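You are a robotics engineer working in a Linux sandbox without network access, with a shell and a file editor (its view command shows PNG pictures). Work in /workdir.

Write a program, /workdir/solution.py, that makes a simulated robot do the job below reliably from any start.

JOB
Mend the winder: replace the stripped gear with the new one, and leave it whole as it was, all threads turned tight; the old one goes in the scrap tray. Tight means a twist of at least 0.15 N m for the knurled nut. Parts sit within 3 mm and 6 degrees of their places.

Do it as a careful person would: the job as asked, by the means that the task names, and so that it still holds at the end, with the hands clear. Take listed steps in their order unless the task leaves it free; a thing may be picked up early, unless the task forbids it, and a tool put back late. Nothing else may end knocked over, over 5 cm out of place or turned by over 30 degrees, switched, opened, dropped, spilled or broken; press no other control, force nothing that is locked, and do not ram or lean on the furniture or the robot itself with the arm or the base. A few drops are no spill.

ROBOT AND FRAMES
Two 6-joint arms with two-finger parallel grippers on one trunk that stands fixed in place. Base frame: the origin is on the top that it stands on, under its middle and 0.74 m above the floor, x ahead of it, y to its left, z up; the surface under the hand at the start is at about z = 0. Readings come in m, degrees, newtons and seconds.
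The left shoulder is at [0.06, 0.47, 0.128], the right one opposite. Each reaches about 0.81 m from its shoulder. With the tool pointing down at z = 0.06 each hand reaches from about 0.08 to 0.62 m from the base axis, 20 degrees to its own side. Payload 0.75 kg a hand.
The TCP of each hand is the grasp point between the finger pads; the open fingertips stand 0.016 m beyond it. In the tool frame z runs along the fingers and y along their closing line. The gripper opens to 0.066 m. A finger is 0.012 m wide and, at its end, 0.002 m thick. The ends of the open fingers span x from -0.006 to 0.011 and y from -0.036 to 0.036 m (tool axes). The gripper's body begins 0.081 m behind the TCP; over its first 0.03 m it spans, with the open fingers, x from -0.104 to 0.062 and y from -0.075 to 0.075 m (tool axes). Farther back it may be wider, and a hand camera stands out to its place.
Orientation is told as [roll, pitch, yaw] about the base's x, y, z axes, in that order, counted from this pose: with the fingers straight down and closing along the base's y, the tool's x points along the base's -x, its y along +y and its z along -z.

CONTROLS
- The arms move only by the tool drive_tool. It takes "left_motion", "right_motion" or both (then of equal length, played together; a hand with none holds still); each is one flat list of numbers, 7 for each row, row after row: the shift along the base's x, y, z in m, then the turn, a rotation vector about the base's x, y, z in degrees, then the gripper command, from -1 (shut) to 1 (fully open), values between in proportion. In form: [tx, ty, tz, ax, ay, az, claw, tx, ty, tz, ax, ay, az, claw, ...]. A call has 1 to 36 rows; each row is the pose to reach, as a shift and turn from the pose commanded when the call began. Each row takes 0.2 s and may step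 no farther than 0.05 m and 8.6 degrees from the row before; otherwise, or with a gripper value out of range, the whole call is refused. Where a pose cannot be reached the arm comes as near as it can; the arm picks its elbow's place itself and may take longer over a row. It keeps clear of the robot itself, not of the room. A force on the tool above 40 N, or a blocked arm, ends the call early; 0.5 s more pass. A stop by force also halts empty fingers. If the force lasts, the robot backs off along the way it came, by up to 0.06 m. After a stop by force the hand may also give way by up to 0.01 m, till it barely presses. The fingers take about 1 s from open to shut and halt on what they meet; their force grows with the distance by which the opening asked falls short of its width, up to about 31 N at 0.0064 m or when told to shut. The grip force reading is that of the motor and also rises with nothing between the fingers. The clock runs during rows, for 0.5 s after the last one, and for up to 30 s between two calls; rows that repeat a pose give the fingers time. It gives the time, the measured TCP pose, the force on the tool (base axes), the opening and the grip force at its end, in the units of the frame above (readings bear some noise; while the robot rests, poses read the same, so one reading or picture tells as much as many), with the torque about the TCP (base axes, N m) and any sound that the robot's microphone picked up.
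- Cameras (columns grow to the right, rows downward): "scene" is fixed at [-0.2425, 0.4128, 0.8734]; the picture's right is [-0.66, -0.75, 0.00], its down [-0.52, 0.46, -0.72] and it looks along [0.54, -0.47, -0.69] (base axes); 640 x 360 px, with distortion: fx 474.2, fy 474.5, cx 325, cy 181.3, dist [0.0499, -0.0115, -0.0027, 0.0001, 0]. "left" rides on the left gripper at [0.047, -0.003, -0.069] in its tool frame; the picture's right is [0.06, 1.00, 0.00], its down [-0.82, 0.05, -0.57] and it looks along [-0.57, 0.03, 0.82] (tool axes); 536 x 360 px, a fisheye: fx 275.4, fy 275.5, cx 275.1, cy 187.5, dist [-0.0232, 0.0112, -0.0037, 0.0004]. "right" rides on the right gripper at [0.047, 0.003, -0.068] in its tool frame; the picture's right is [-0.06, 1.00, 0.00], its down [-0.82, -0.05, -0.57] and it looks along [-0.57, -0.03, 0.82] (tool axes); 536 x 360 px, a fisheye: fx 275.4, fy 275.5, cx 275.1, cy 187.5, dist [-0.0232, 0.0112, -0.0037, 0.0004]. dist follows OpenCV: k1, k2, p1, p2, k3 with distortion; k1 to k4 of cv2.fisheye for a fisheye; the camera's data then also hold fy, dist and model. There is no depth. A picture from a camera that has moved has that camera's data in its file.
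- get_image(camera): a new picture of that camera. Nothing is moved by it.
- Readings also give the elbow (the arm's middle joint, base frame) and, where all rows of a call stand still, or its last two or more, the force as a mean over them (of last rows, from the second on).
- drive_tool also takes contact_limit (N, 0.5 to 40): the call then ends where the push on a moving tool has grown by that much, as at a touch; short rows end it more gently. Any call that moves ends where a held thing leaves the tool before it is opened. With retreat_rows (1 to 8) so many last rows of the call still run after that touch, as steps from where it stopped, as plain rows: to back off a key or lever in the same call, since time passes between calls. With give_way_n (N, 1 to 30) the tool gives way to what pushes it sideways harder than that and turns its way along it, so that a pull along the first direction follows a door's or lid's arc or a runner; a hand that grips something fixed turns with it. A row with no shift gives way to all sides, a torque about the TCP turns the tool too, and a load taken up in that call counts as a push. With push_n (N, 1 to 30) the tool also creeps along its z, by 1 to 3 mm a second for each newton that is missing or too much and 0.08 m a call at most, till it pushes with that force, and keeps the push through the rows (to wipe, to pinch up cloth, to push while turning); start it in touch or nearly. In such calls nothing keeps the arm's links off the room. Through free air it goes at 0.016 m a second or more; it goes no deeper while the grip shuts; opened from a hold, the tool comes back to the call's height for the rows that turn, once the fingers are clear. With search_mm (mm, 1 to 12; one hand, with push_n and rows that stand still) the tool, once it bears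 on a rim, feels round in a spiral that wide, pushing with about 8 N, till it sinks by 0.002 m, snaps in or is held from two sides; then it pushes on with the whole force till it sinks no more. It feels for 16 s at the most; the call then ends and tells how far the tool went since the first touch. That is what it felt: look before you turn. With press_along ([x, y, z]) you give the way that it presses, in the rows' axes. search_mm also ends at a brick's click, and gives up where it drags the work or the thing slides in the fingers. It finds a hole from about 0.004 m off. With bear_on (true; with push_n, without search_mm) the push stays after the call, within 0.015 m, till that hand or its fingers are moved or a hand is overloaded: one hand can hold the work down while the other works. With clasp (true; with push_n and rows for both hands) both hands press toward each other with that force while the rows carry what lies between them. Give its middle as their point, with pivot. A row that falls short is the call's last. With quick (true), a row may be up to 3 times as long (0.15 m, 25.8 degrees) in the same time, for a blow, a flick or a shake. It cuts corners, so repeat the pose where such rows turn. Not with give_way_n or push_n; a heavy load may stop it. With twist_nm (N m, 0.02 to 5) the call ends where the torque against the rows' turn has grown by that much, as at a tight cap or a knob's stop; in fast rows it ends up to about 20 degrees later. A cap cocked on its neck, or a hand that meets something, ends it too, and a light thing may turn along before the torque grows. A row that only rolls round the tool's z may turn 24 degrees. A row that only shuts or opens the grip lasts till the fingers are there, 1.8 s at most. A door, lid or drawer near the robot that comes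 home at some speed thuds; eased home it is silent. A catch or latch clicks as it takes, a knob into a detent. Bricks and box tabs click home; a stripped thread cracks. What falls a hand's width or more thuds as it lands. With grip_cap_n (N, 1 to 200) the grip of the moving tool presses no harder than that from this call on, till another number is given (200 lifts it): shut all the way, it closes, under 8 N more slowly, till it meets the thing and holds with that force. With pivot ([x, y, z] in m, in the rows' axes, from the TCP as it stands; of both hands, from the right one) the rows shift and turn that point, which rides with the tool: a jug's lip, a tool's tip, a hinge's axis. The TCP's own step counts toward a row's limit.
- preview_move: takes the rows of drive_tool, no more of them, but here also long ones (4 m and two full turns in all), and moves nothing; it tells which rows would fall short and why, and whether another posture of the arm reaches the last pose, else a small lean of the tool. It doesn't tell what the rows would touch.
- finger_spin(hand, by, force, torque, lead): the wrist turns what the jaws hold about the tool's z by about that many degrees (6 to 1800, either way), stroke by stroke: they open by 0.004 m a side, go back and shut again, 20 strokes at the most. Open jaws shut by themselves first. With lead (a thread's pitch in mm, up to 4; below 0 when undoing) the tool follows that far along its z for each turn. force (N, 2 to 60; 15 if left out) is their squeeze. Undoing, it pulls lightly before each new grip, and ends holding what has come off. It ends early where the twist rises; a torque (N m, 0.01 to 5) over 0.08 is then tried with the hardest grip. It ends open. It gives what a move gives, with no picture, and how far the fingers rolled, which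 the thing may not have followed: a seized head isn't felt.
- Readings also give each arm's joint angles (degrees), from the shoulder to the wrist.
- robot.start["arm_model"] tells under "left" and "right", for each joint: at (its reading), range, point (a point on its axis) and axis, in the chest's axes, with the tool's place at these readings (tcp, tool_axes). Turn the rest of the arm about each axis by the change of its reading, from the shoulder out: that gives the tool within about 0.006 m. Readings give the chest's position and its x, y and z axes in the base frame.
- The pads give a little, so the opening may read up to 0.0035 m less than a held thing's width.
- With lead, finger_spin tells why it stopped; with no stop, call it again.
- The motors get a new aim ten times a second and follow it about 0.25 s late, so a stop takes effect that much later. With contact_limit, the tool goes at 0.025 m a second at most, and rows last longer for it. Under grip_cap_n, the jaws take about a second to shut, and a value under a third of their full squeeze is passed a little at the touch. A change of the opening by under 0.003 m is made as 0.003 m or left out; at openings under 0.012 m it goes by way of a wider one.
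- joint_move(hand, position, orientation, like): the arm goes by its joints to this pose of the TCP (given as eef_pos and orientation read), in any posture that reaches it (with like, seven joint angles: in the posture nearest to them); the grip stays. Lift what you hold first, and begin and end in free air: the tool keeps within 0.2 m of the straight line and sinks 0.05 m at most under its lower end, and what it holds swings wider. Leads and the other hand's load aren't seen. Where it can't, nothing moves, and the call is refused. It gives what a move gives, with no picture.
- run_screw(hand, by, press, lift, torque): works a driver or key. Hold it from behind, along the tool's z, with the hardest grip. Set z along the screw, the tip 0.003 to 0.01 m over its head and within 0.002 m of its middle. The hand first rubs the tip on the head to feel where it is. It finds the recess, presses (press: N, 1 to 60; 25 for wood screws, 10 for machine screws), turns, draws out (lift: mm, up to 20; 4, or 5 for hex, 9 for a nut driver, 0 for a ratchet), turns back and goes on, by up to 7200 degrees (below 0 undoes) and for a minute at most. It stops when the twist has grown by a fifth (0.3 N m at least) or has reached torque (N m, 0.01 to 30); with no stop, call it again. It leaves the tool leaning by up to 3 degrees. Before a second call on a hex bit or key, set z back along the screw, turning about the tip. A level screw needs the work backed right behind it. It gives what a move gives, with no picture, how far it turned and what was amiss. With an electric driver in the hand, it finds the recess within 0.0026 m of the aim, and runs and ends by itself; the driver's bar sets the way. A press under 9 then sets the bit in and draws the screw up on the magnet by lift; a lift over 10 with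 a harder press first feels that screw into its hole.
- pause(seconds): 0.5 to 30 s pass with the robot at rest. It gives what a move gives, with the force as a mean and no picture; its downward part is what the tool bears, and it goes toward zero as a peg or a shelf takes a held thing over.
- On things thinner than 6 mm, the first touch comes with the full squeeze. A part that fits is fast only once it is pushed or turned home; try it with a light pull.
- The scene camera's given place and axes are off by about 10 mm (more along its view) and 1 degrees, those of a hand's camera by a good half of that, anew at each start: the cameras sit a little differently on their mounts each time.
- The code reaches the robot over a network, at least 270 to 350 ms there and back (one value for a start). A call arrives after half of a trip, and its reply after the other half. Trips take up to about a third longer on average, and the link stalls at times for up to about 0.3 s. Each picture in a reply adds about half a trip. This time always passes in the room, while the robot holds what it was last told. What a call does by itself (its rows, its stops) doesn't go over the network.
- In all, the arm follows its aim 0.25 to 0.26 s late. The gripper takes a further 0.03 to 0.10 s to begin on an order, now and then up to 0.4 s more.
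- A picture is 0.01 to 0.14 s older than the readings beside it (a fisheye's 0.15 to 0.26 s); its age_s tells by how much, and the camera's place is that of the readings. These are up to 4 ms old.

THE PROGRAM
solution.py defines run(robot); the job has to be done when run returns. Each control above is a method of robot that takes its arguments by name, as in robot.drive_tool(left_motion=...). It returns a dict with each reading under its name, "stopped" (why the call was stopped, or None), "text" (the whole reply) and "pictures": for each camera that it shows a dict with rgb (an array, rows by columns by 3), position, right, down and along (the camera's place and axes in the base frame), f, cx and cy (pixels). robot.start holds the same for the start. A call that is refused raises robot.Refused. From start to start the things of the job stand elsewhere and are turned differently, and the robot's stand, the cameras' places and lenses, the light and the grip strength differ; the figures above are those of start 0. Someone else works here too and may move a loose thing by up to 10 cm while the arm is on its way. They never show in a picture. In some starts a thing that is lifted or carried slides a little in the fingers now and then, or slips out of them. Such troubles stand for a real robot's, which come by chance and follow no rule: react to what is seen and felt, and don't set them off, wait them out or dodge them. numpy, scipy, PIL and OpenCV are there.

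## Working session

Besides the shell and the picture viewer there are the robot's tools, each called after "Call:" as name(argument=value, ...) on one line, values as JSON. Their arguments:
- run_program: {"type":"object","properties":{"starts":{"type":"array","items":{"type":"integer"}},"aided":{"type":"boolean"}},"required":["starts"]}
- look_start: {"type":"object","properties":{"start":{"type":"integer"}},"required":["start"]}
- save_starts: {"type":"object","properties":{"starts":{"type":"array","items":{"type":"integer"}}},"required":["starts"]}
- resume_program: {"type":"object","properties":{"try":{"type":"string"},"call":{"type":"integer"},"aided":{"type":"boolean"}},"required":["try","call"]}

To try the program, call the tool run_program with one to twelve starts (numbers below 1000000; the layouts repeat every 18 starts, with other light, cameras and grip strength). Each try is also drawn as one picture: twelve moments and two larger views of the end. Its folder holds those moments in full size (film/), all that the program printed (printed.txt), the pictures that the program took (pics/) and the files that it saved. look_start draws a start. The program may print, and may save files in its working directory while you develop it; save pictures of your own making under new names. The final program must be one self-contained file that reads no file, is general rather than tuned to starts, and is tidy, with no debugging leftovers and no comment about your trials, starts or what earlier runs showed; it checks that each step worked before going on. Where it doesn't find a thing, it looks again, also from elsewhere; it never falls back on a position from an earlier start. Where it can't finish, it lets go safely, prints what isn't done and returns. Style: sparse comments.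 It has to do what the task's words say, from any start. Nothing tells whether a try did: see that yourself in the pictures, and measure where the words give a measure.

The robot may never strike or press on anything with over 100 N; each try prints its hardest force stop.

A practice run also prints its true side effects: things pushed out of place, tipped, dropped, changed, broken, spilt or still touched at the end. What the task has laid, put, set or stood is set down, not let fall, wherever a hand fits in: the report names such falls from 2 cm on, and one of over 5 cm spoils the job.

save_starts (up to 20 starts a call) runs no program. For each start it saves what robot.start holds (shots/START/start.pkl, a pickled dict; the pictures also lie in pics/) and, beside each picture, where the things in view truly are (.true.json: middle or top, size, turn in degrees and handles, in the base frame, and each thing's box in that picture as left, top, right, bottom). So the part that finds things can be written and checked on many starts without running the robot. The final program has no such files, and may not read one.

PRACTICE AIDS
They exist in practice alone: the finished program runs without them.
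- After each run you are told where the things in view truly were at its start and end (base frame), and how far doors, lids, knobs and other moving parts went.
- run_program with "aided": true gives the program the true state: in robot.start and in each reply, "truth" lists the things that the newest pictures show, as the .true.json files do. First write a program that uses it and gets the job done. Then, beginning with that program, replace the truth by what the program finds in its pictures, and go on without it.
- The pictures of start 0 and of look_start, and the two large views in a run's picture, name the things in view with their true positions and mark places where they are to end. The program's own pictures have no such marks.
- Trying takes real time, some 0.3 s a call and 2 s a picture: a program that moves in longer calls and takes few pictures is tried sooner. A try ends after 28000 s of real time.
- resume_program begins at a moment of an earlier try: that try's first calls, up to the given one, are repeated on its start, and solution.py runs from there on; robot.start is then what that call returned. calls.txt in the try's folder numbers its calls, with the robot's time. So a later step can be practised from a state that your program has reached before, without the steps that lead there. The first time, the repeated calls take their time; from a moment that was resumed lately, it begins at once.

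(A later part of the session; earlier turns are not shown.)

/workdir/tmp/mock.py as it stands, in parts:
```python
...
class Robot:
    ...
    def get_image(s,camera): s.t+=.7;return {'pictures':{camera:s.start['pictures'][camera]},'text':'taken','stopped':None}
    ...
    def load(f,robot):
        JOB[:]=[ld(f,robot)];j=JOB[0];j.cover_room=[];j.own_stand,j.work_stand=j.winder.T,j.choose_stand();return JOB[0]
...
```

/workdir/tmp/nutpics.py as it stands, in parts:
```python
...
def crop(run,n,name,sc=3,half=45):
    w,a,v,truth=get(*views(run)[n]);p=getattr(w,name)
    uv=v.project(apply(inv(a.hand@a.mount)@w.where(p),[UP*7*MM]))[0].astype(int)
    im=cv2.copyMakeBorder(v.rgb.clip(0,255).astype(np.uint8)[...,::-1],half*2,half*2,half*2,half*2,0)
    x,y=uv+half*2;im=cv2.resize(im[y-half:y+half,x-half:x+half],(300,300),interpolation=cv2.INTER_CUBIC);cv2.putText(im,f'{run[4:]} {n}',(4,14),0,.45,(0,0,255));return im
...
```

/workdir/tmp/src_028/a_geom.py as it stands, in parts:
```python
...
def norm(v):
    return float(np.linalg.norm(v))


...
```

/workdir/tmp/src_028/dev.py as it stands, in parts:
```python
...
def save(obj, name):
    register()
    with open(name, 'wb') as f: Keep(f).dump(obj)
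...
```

View /workdir/runs/029_start1019/film.png

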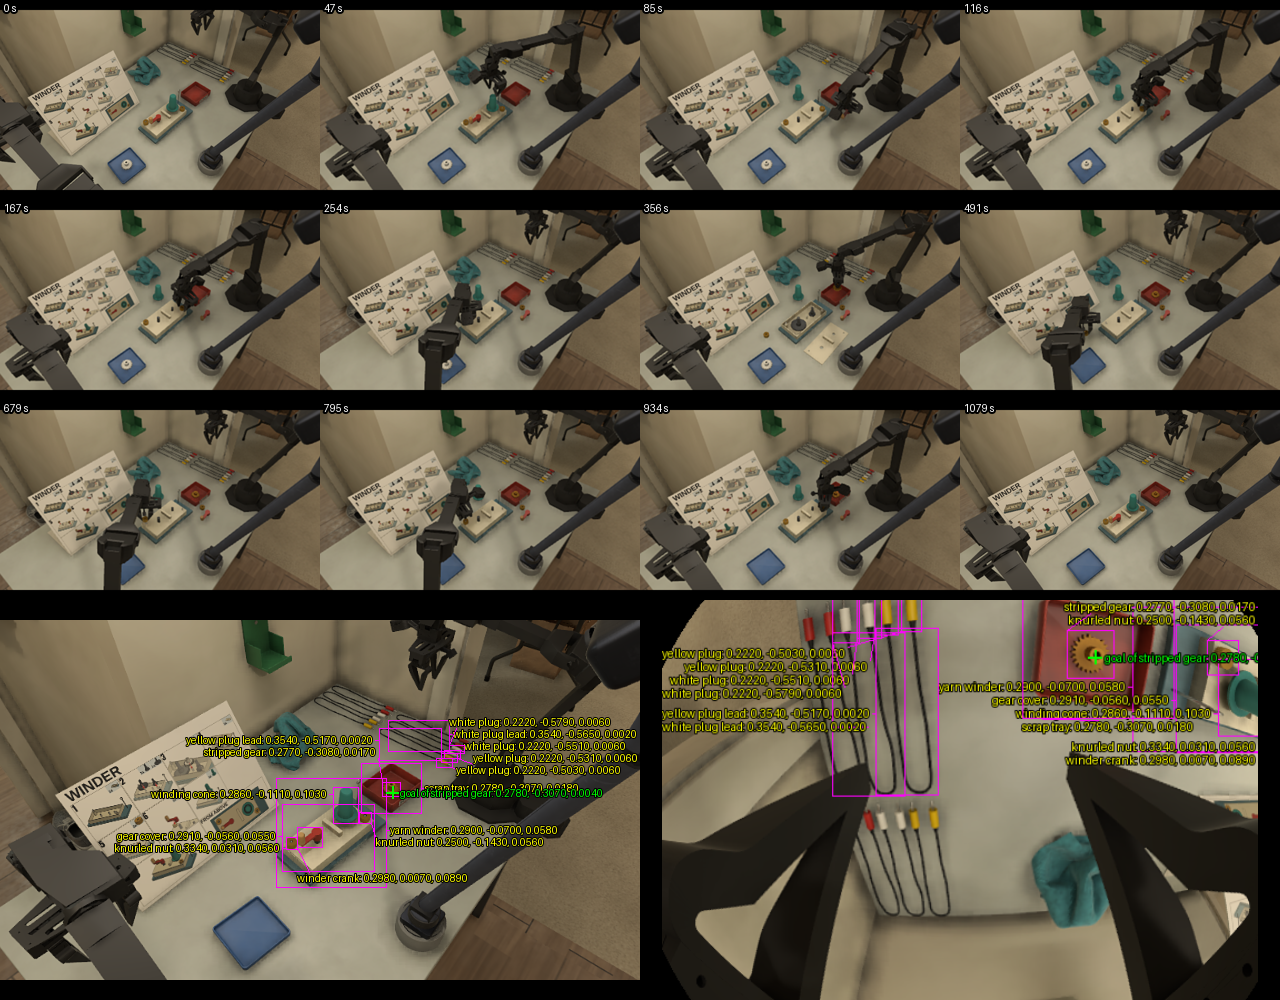

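```bash
cd /workdir && ls runs/029_start1019/pics | head -8; ls runs/029_start1019/pics | wc -l; python - <<'E'
from PIL import Image, ImageDraw
import glob
ims=[]
for s in range(1008,1020):
    f=sorted(glob.glob(f'runs/029_start{s}/film/*.png'))[-1]
    im=Image.open(f).convert('RGB'); w,h=im.size
    c=im.crop((int(w*.28),int(h*.25),int(w*.75),int(h*1.0))).resize((400,360),Image.LANCZOS)
    ImageDraw.Draw(c).text((4,4),str(s),fill='yellow'); ims.append(c)
M=Image.new('RGB',(1600,1080))
for k,c in enumerate(ims): M.paste(c,(400*(k%4),360*(k//4)))
M.save('tmp/ends029.png'); print(w,h)
E
```

```text
000_left.json
000_left.png
000_right.json
000_right.png
000_scene.json
000_scene.png
004_right.json
004_right.png
348
640 400
```

View /workdir/tmp/ends029.png

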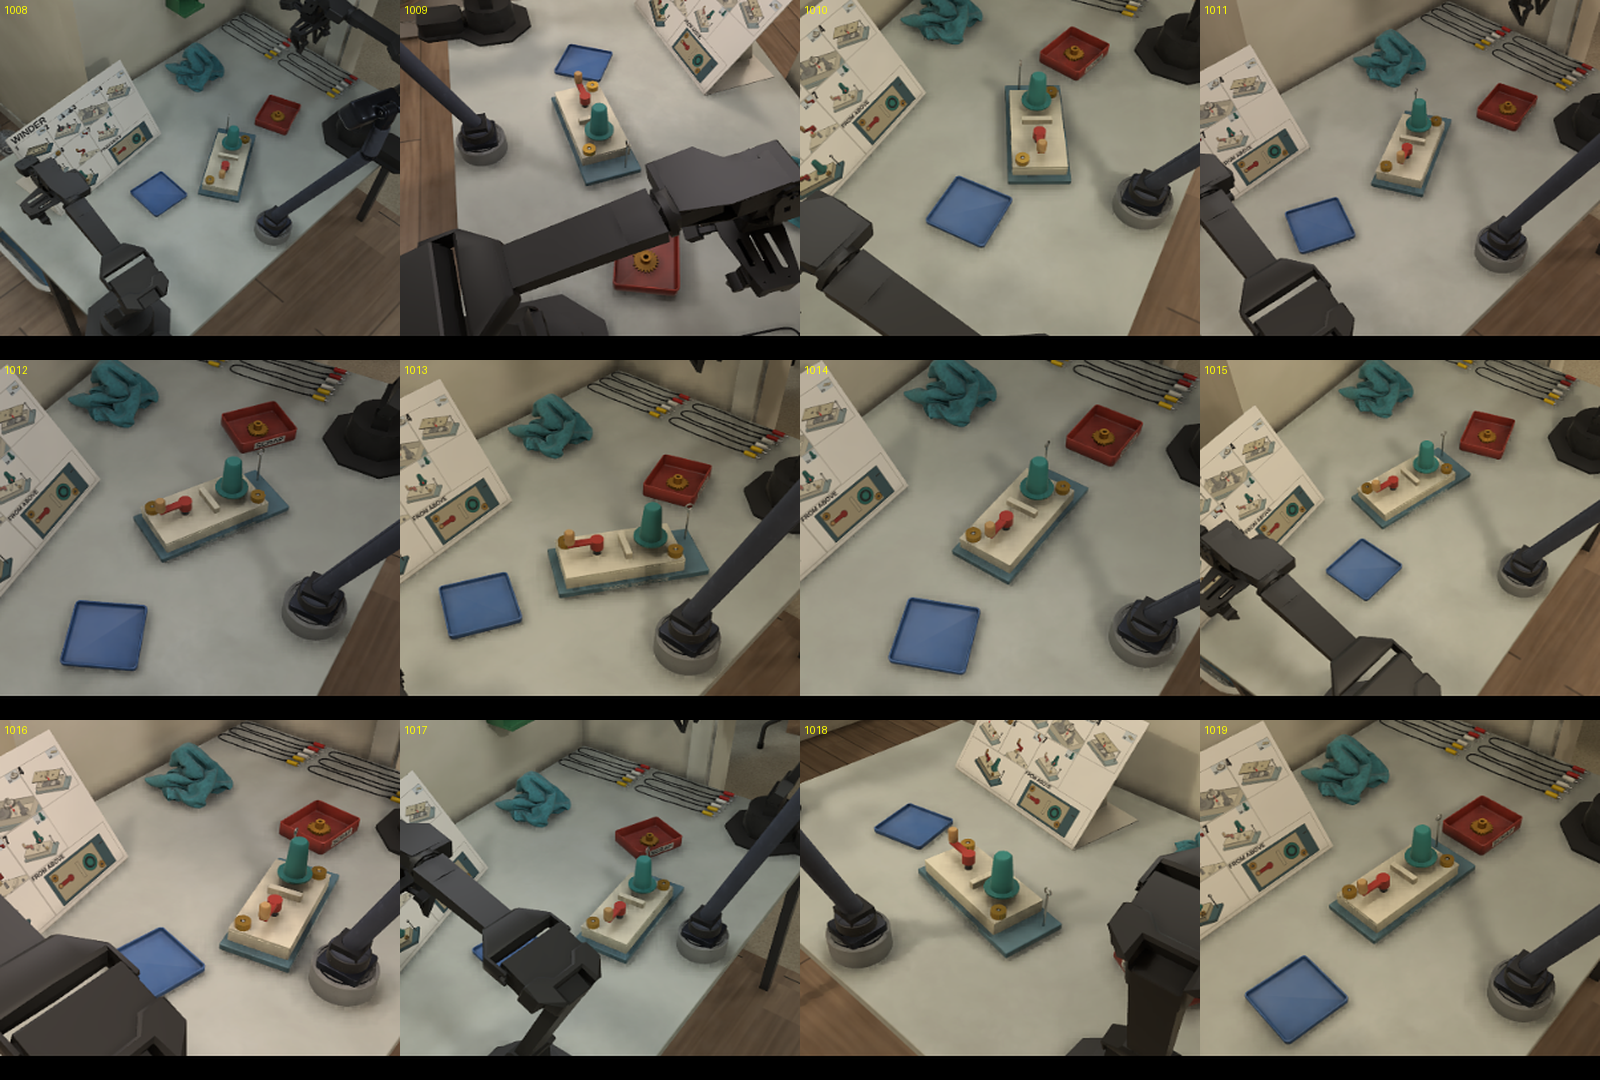

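```bash
cd /workdir && cat > tmp/gearpics.py <<'E'
import sys, glob, json, os, numpy as np
from PIL import Image, ImageDraw
sys.path.insert(0,'.')
import cv2
batch=sys.argv[1]; ims=[]
for d in sorted(glob.glob(f'runs/{batch}_start*')):
    rows=[]
    for f in sorted(glob.glob(d+'/pics/*.json')):
        if 'scene' in f or 'true' in f or os.path.basename(f).startswith('000'): continue
        j=json.load(open(f)); rows.append((f[:-5]+'.png',np.array(j['position']),np.array(j['along'])))
    # the last close picture with much blue in it: the pick from the spares tray
    blue=[]
    for f,p,a in rows:
        im=np.asarray(Image.open(f).convert('RGB')).astype(float)+8
        b=(np.log(im[...,2]/im[...,0])>0.45)&(np.log(im[...,2]/im[...,1])>0.2)&(im[...,2]>50)
        blue.append(b.mean() if p[2]<0.13 else 0)
    k=int(np.argmax(blue))
    while k+1<len(rows) and np.linalg.norm((rows[k+1][1]-rows[k][1])[:2])<0.06: k+=1
    k+=1
    while k+1<len(rows) and np.linalg.norm((rows[k+1][1]-rows[k][1])[:2])<0.05 and rows[k+1][0][-8:]==rows[k][0][-8:]: k+=1
    im=Image.open(rows[k][0]).convert('RGB').crop((68,30,468,330))
    ImageDraw.Draw(im).text((4,4),d.split('start')[1]+' '+os.path.basename(rows[k][0]),fill='yellow'); ims.append(im)
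M=Image.new('RGB',(1600,300*((len(ims)+3)//4)))
for k,c in enumerate(ims): M.paste(c,(400*(k%4),300*(k//4)))
M.save(f'tmp/gears{batch}.png')
E
python tmp/gearpics.py 029
```

```text
(no output)
```

View /workdir/tmp/gears029.png

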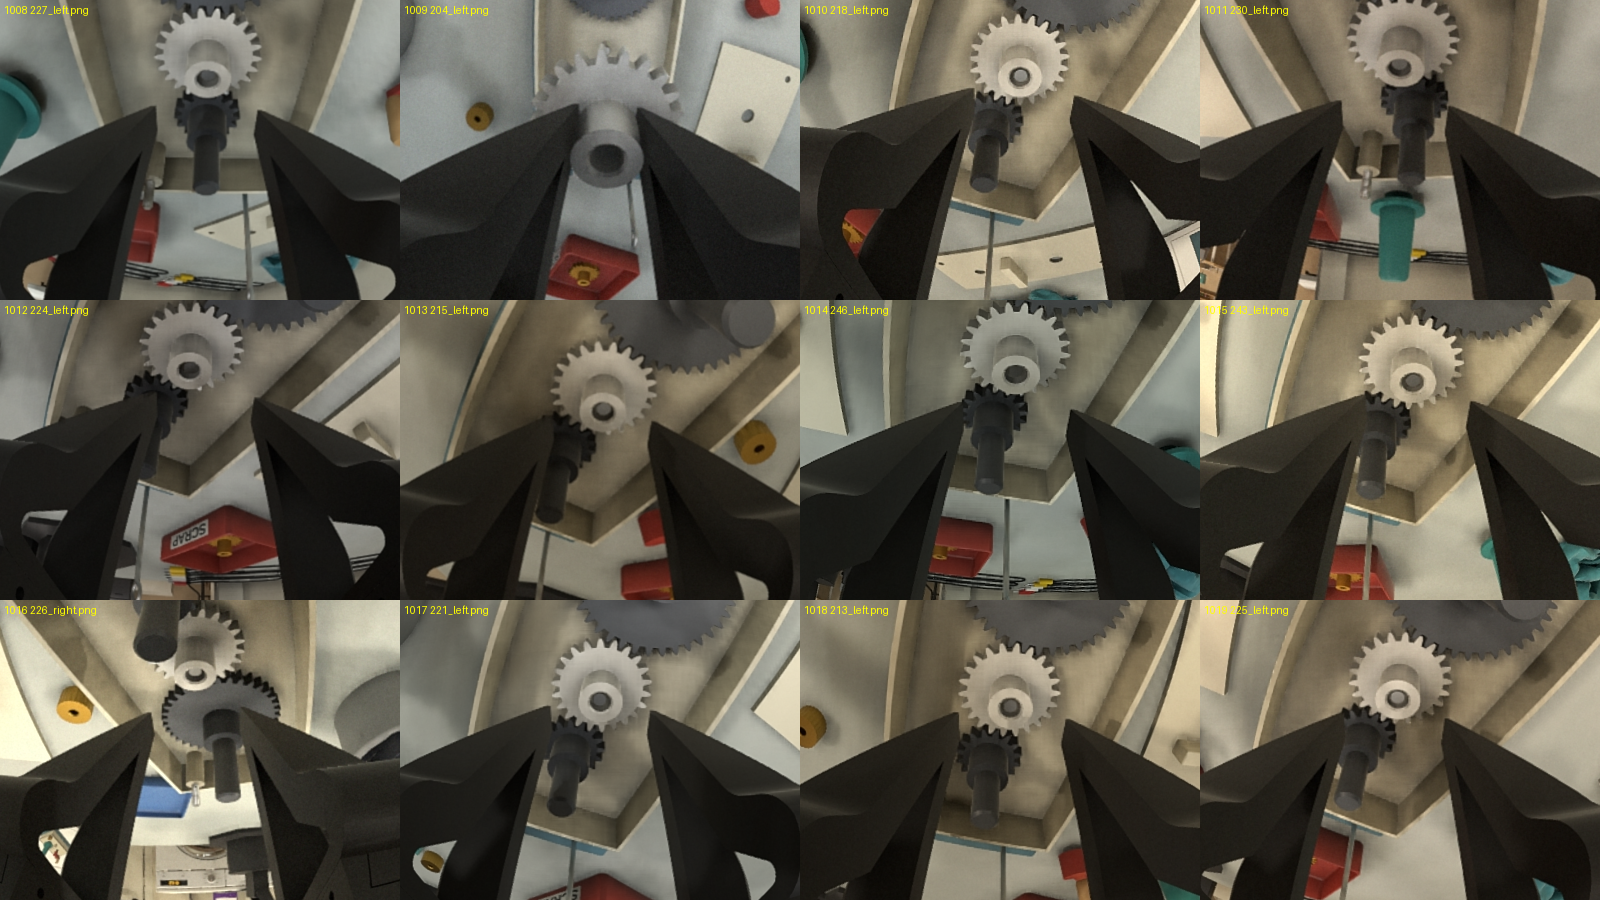

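```bash
cd /workdir && cat > tmp/sheet.py <<'E'
import sys, glob, os
from PIL import Image, ImageDraw
run,a,b=sys.argv[1],int(sys.argv[2]),int(sys.argv[3]); step=int(sys.argv[4]) if len(sys.argv)>4 else 1
w=int(sys.argv[5]) if len(sys.argv)>5 else 268
fs=[f for f in sorted(glob.glob(f'runs/{run}/pics/*.png')) if a<=int(os.path.basename(f)[:3])<=b][::step]
h=w*360//536; n=1608//w
M=Image.new('RGB',(n*w,h*((len(fs)+n-1)//n)))
for k,f in enumerate(fs):
    im=Image.open(f).convert('RGB').resize((w,h),Image.LANCZOS); ImageDraw.Draw(im).text((3,3),os.path.basename(f)[:-4],fill='yellow'); M.paste(im,(w*(k%n),h*(k//n)))
M.save(sys.argv[6] if len(sys.argv)>6 else 'tmp/sheet.png'); print(len(fs))
E
python tmp/sheet.py 029_start1009 205 232 1 268 tmp/s1.png; python tmp/sheet.py 029_start1019 226 400 1 201 tmp/s2.png
```

```text
7
56
```

View /workdir/tmp/s1.png

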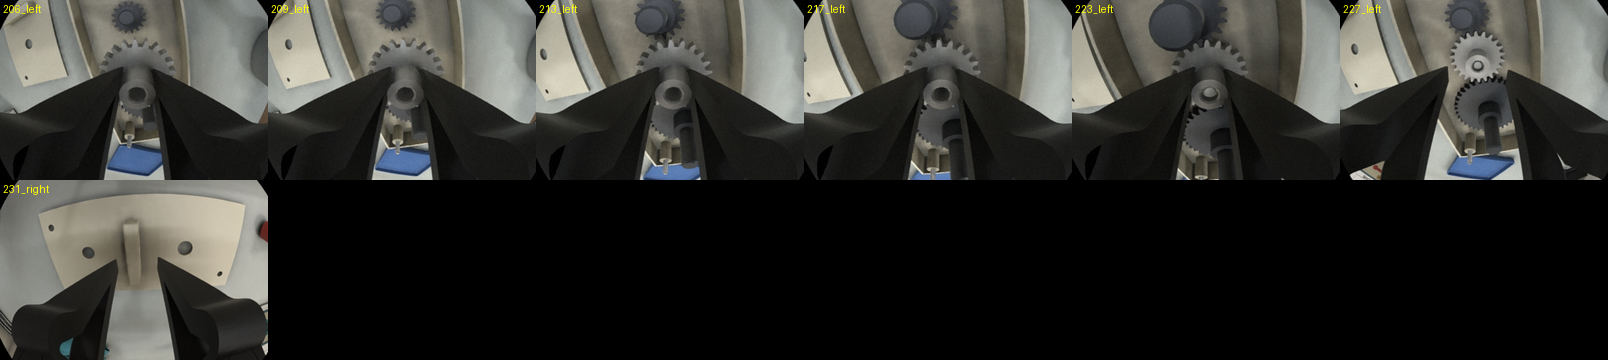

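View /workdir/tmp/s2.png

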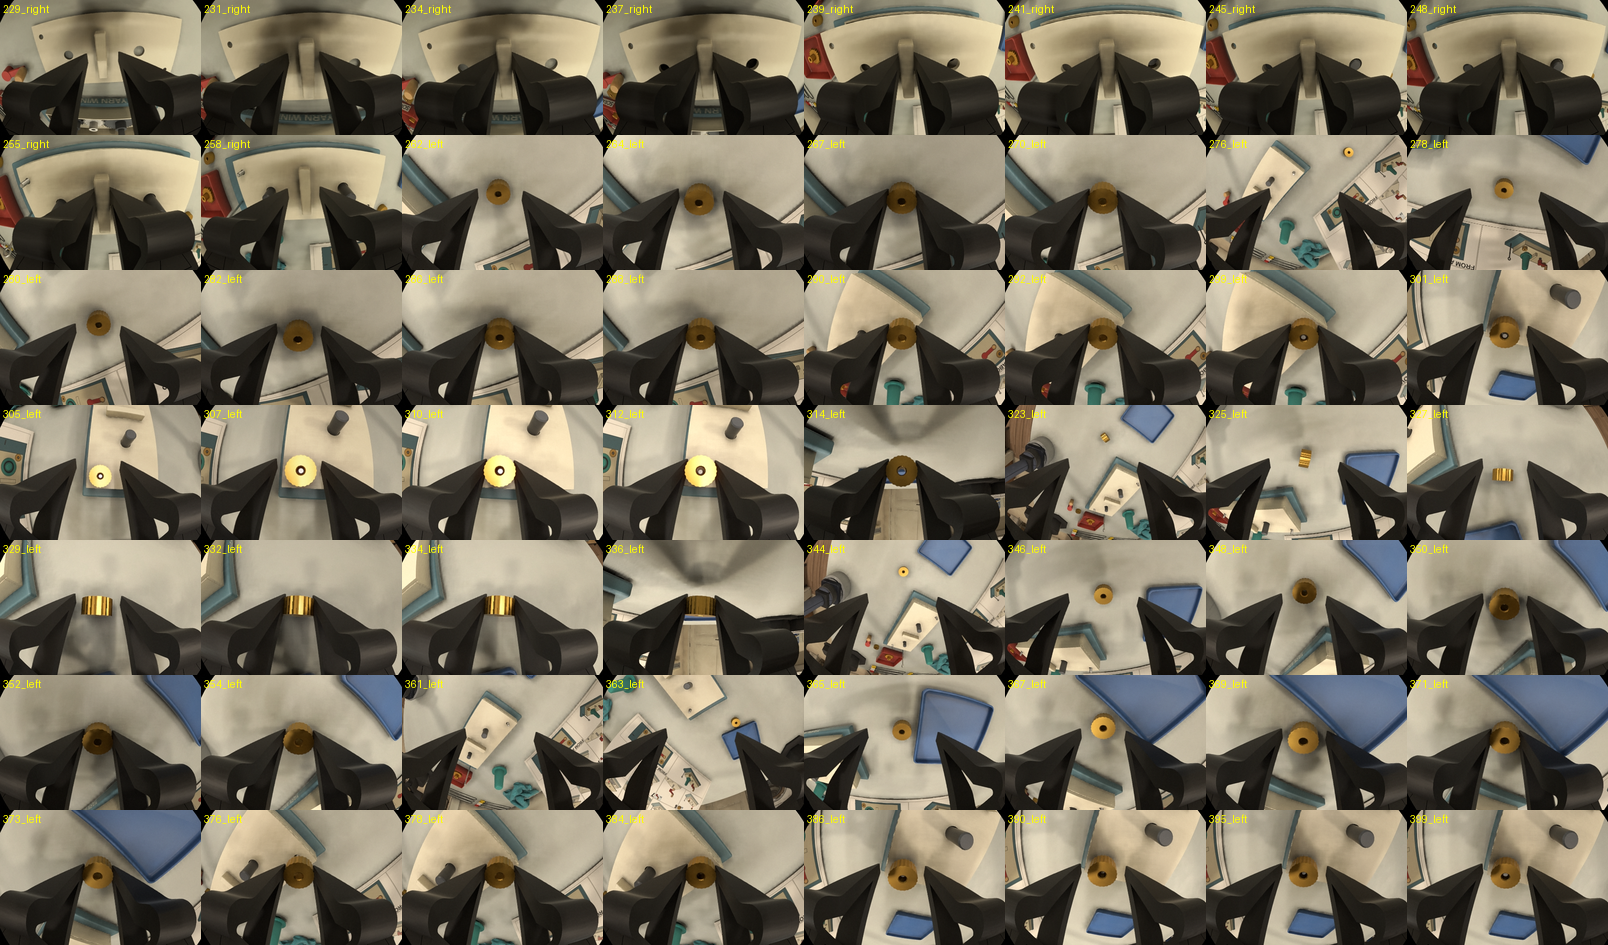

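```bash
cd /workdir && python tmp/sheet.py 029_start1013 345 420 1 201 tmp/s1.png; python tmp/sheet.py 029_start1014 355 440 1 201 tmp/s2.png;  python tmp/sheet.py 029_start1017 340 450 1 201 tmp/s3.png; python - <<'E'
from PIL import Image
ims=[Image.open(f'/workdir/tmp/s{k}.png') for k in (1,2,3)]
M=Image.new('RGB',(ims[0].width,sum(i.height+12 for i in ims)),'white'); y=0
for i in ims: M.paste(i,(0,y)); y+=i.height+12
M.save('/workdir/tmp/s4.png'); print(M.size)
E
```

```text
25
24
31
(1608, 1521)
```

View /workdir/tmp/s4.png

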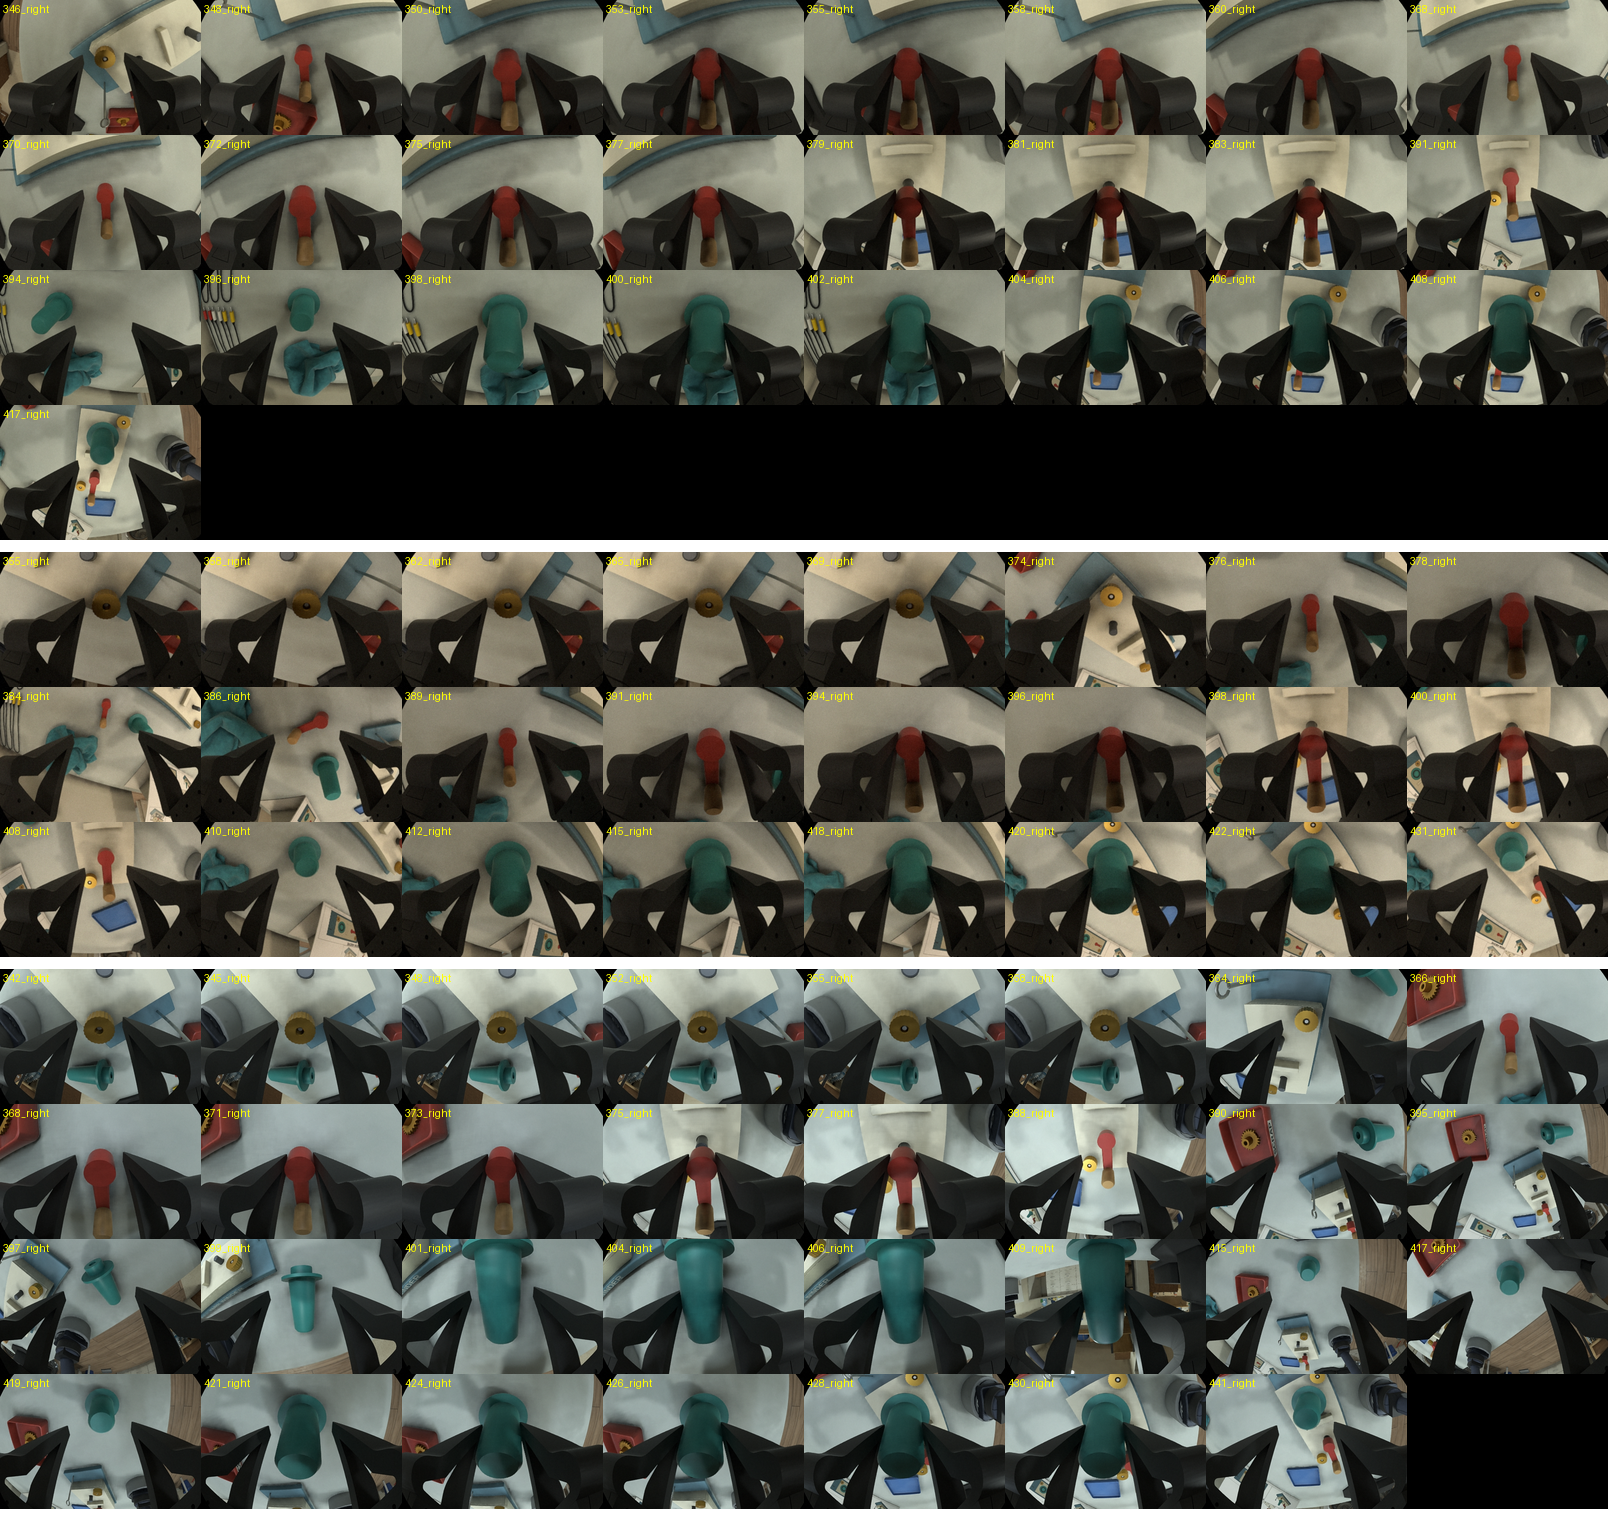

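```bash
cd /workdir && python tmp/sheet.py 029_start1017 15 342 2 160 tmp/s1.png; cat runs/029_start1017/printed.txt
```

```text
53
Setback: stopped in row 6 (left hand): the held thing left the tool; the commanded pose is now the measured one.
Setback: the cone is not where it should be.
The winder is mended.
```

View /workdir/tmp/s1.png

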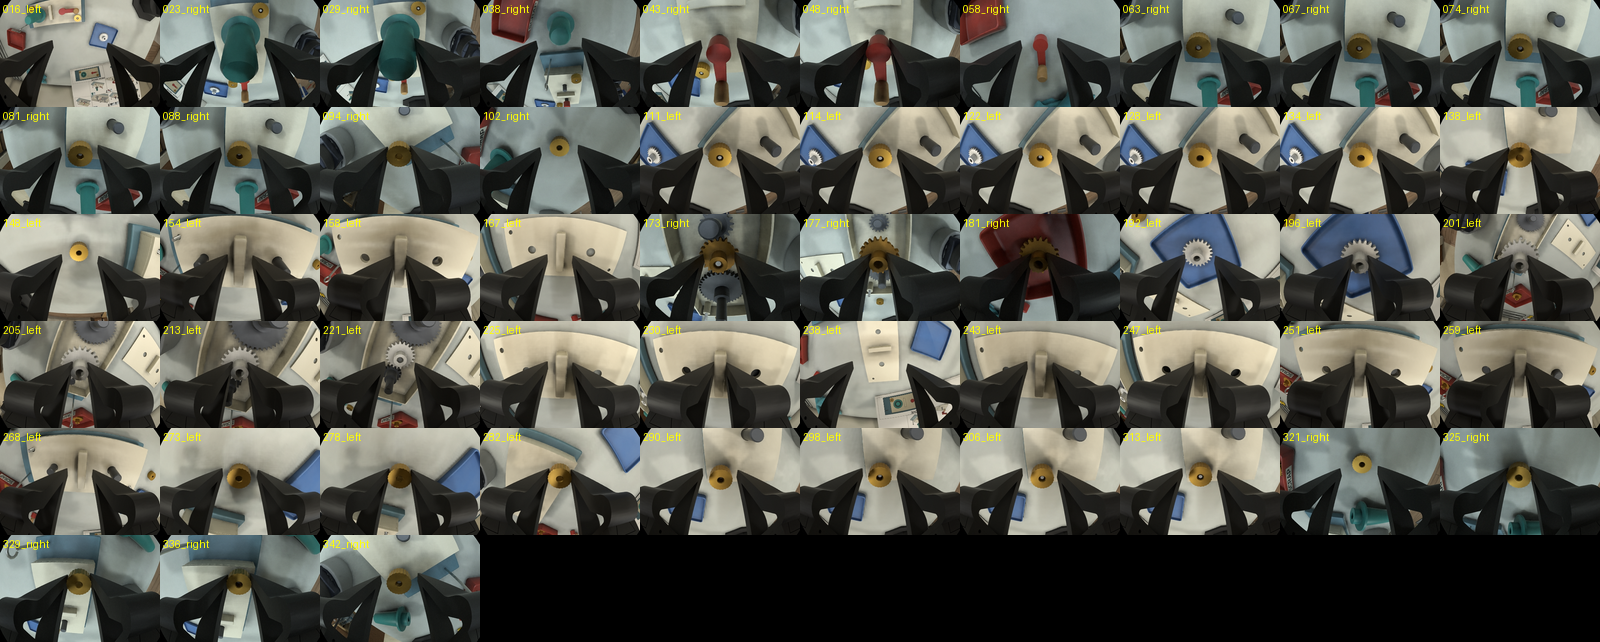

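View /workdir/runs/029_start1017/film.png

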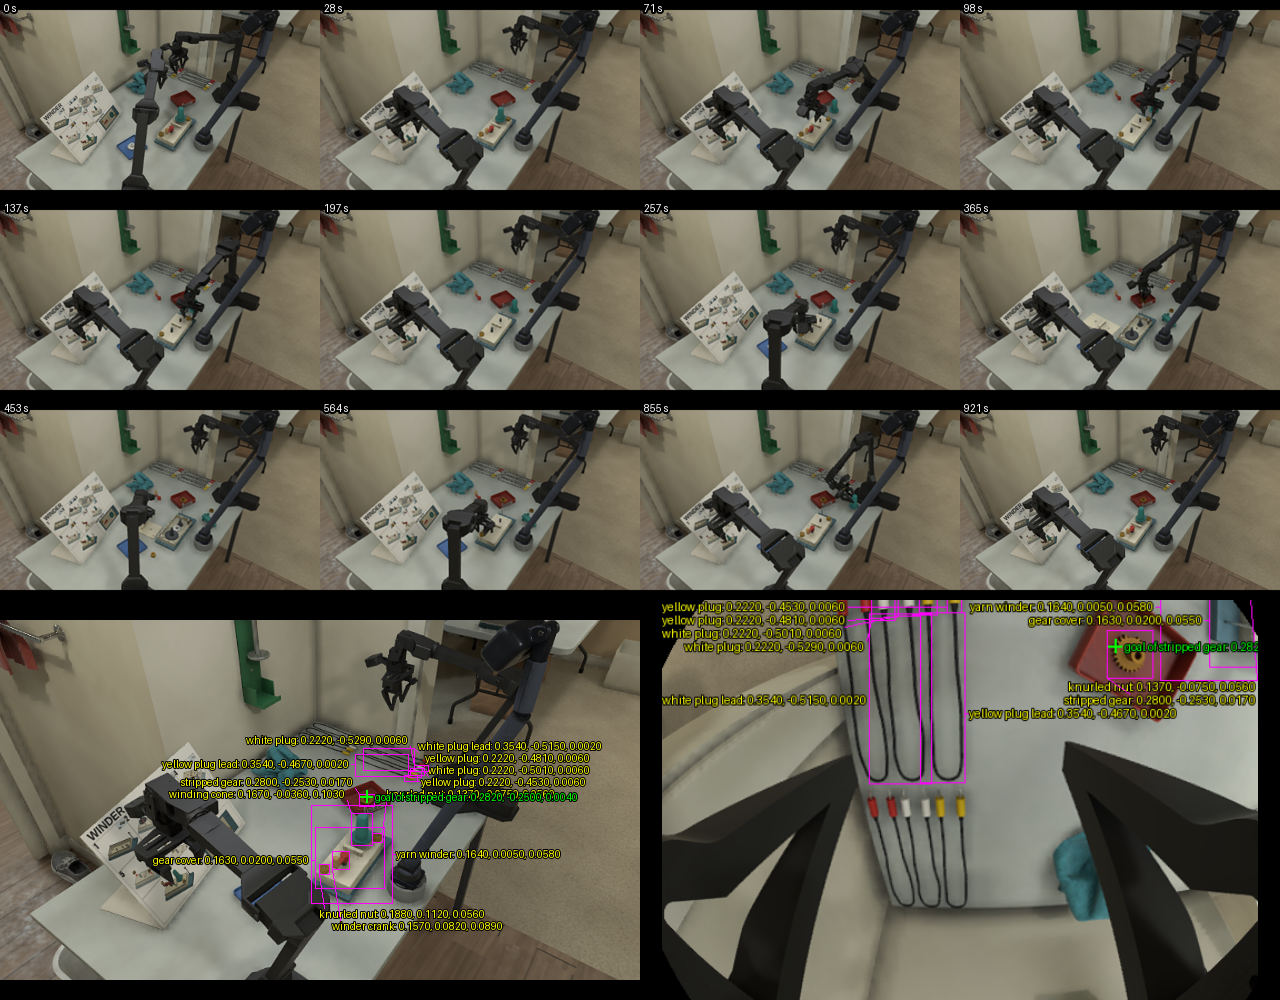

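```bash
cd /workdir && python tmp/sheet.py 029_start1017 150 203 1 268 tmp/s1.png; python - <<'E'
from PIL import Image, ImageDraw
import glob, json, os
fs=sorted(glob.glob('/workdir/runs/029_start1017/film/*.png'))[5:10]
M=Image.new('RGB',(1600,400))
for k,f in enumerate(fs):
    im=Image.open(f).convert('RGB').crop((300,100,500,350)).resize((320,400),Image.LANCZOS); ImageDraw.Draw(im).text((3,3),os.path.basename(f),fill='yellow'); M.paste(im,(320*k,0))
S=Image.open('/workdir/tmp/s1.png'); N=Image.new('RGB',(1608,400+S.height)); N.paste(M,(0,0)); N.paste(S,(0,400)); N.save('/workdir/tmp/s2.png')
import numpy as np
for f in sorted(glob.glob('/workdir/runs/029_start1017/pics/*right.json')):
    n=int(os.path.basename(f)[:3])
    if 28<n<42 or 92<n<106 or 168<n<192 or 318<n<330 or 388<n<400:
        j=json.load(open(f)); print(n,np.round(j['position'],3),np.round(j['along'],2))
E
```

```text
19
29 [ 0.165 -0.08   0.212] [-0.01  0.62 -0.78]
32 [ 0.162 -0.24   0.153] [ 0.05  0.58 -0.81]
38 [ 0.165 -0.241  0.196] [ 0.02  0.59 -0.81]
41 [0.158 0.018 0.214] [-0.01  0.61 -0.79]
94 [ 0.16  -0.035  0.161] [-0.34 -0.44 -0.83]
96 [ 0.096 -0.31   0.102] [-0.22  0.56 -0.8 ]
102 [ 0.097 -0.311  0.114] [-0.23  0.55 -0.8 ]
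170 [ 0.161 -0.045  0.146] [ 0.    0.61 -0.8 ]
173 [ 0.161 -0.042  0.111] [ 0.   0.6 -0.8]
175 [ 0.161 -0.042  0.112] [-0.   0.6 -0.8]
177 [ 0.161 -0.042  0.173] [-0.01  0.6  -0.8 ]
179 [ 0.244 -0.288  0.149] [ 0.41  0.43 -0.8 ]
181 [ 0.243 -0.285  0.114] [ 0.43  0.44 -0.79]
188 [ 0.244 -0.285  0.13 ] [ 0.42  0.45 -0.79]
321 [ 0.084 -0.311  0.116] [-0.05  0.61 -0.79]
323 [ 0.082 -0.313  0.088] [-0.04  0.6  -0.8 ]
325 [ 0.082 -0.313  0.088] [-0.04  0.6  -0.8 ]
327 [ 0.081 -0.313  0.103] [-0.04  0.6  -0.8 ]
329 [ 0.141 -0.118  0.164] [-0.08  0.59 -0.8 ]
390 [ 0.145 -0.245  0.194] [ 0.26  0.56 -0.79]
395 [ 0.139 -0.261  0.287] [ 0.25  0.54 -0.8 ]
397 [ 0.099 -0.206  0.201] [-0.44  0.43 -0.79]
399 [ 0.02  -0.162  0.172] [ 0.03  0.03 -1.  ]
```

View /workdir/tmp/s2.png

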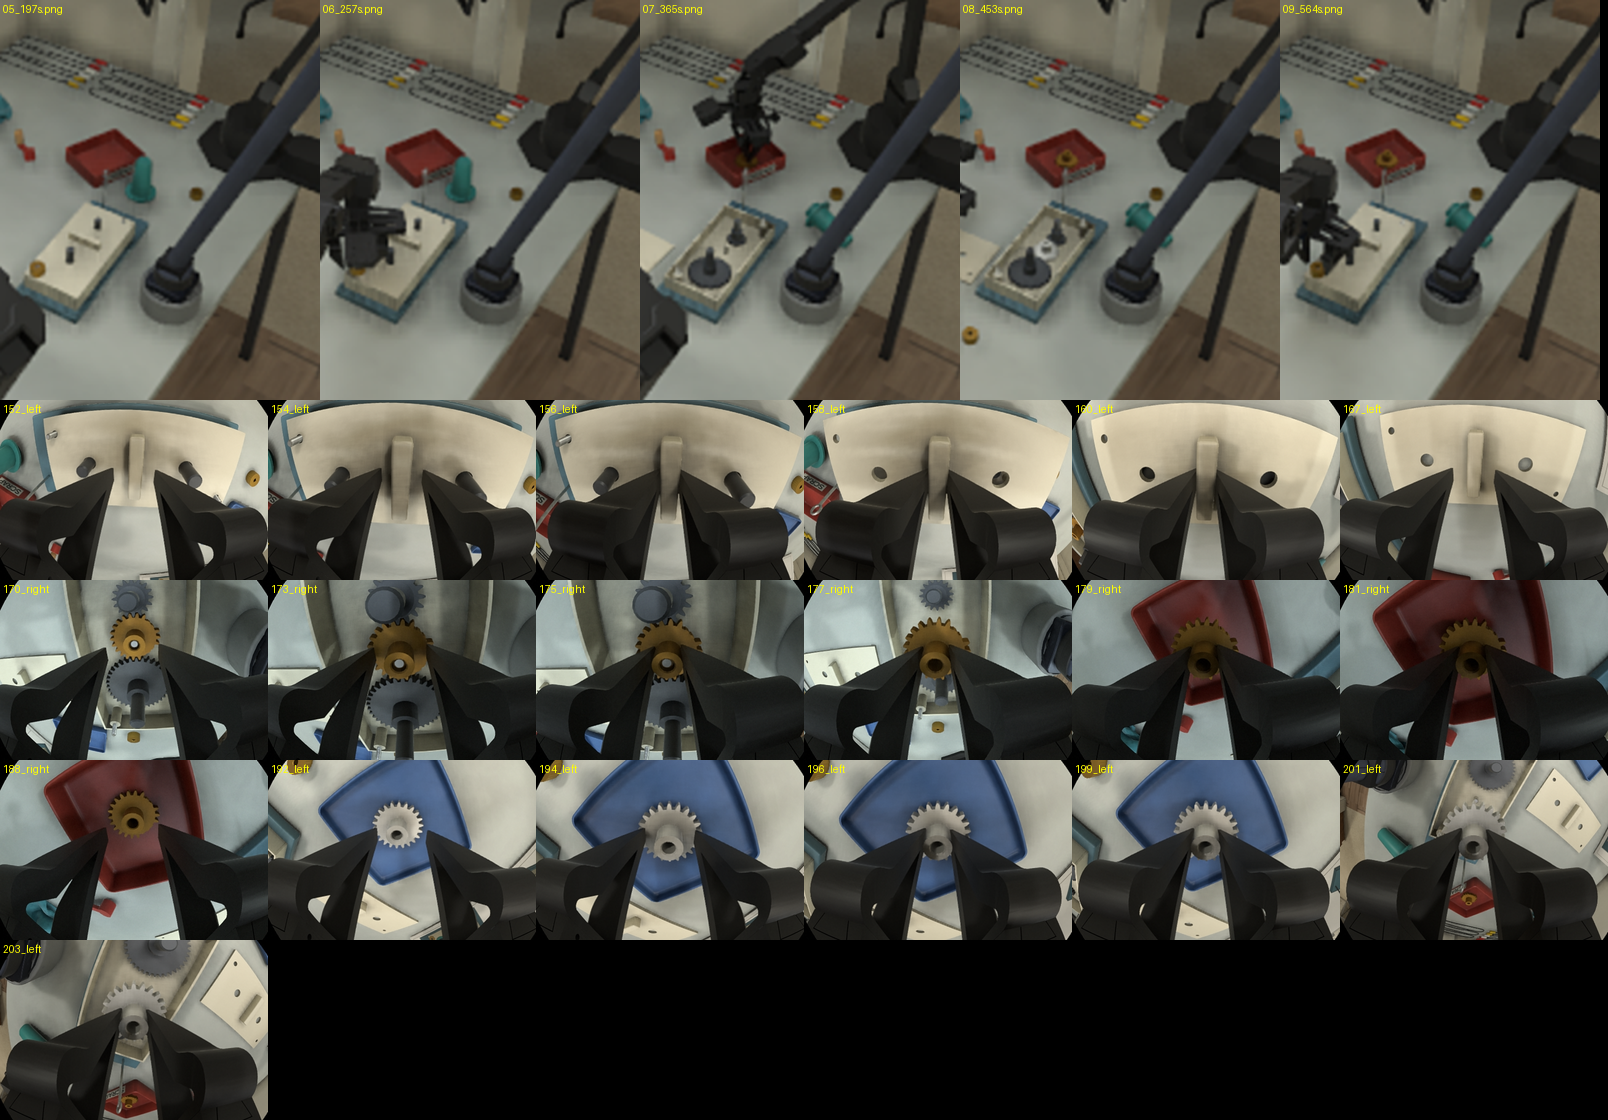

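```bash
cd /workdir && cp solution.py tmp/solution_029.py && md5sum solution.py runs/029_start1017/solution.py && python - <<'E'
import glob,os
calls=[l.split() for l in open('/workdir/runs/029_start1017/calls.txt')]
pics=sorted(os.path.basename(f) for f in glob.glob('/workdir/runs/029_start1017/pics/*.png') if not os.path.basename(f).startswith('000'))
g=[c for c in calls if c[-1]=='get_image']
for c,p in zip(g,pics):
    if 150<=int(p[:3])<=192: print(c,p)
E
cat > tmp/probe.py <<'E'


class Done(BaseException):
    pass


class Probe:
    def __init__(self, robot):
        self.r = robot

    def __getattr__(self, k):
        return getattr(self.r, k)

    def drive_tool(self, **kw):
        out = self.r.drive_tool(**kw)
        if out["clock"] > 295:
            p = self.r.get_image(camera="scene")
            cone = [t for t in p.get("truth", []) if "cone" in str(t.get("name"))]
            print(round(out["clock"]), list(kw)[0][:5], out["left_eef_pos"], out["right_eef_pos"], [(c.get("middle")) for c in cone])
        if out["clock"] > 400:
            raise Done
        return out


plain_run = run


def run(robot):
    try:
        plain_run(Probe(robot))
    except Done:
        pass
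E
grep -n "truth" src/dev.py | head -5; ./build.sh tmp/probe.py; python -m py_compile solution.py
```

```text
f27177ec097d524c3ed7e61e2217056f  solution.py
f27177ec097d524c3ed7e61e2217056f  runs/029_start1017/solution.py
['121', '311.6', 's', 'get_image'] 152_left.png
['123', '314.5', 's', 'get_image'] 154_left.png
['125', '316.6', 's', 'get_image'] 156_left.png
['127', '319.6', 's', 'get_image'] 158_left.png
['129', '325.4', 's', 'get_image'] 160_left.png
['135', '333.7', 's', 'get_image'] 167_left.png
['138', '343.6', 's', 'get_image'] 170_right.png
['140', '346.8', 's', 'get_image'] 173_right.png
['142', '348.9', 's', 'get_image'] 175_right.png
['144', '352.4', 's', 'get_image'] 177_right.png
['146', '357.7', 's', 'get_image'] 179_right.png
['148', '361.4', 's', 'get_image'] 181_right.png
['154', '370.1', 's', 'get_image'] 188_right.png
['158', '379.5', 's', 'get_image'] 192_left.png
14:        s.truth = robot.start.get('truth'); s.winder = None; s.moves = []
22:            s.truth = r.get('truth', s.truth); s.clock = r.get('clock', s.clock)
57:def vs_truth(w, part, truth=None):
58:    r = DEV['robot']; truth = truth or r.truth
59:    if not truth or part.T is None or w.winder.T is None: return ''
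```

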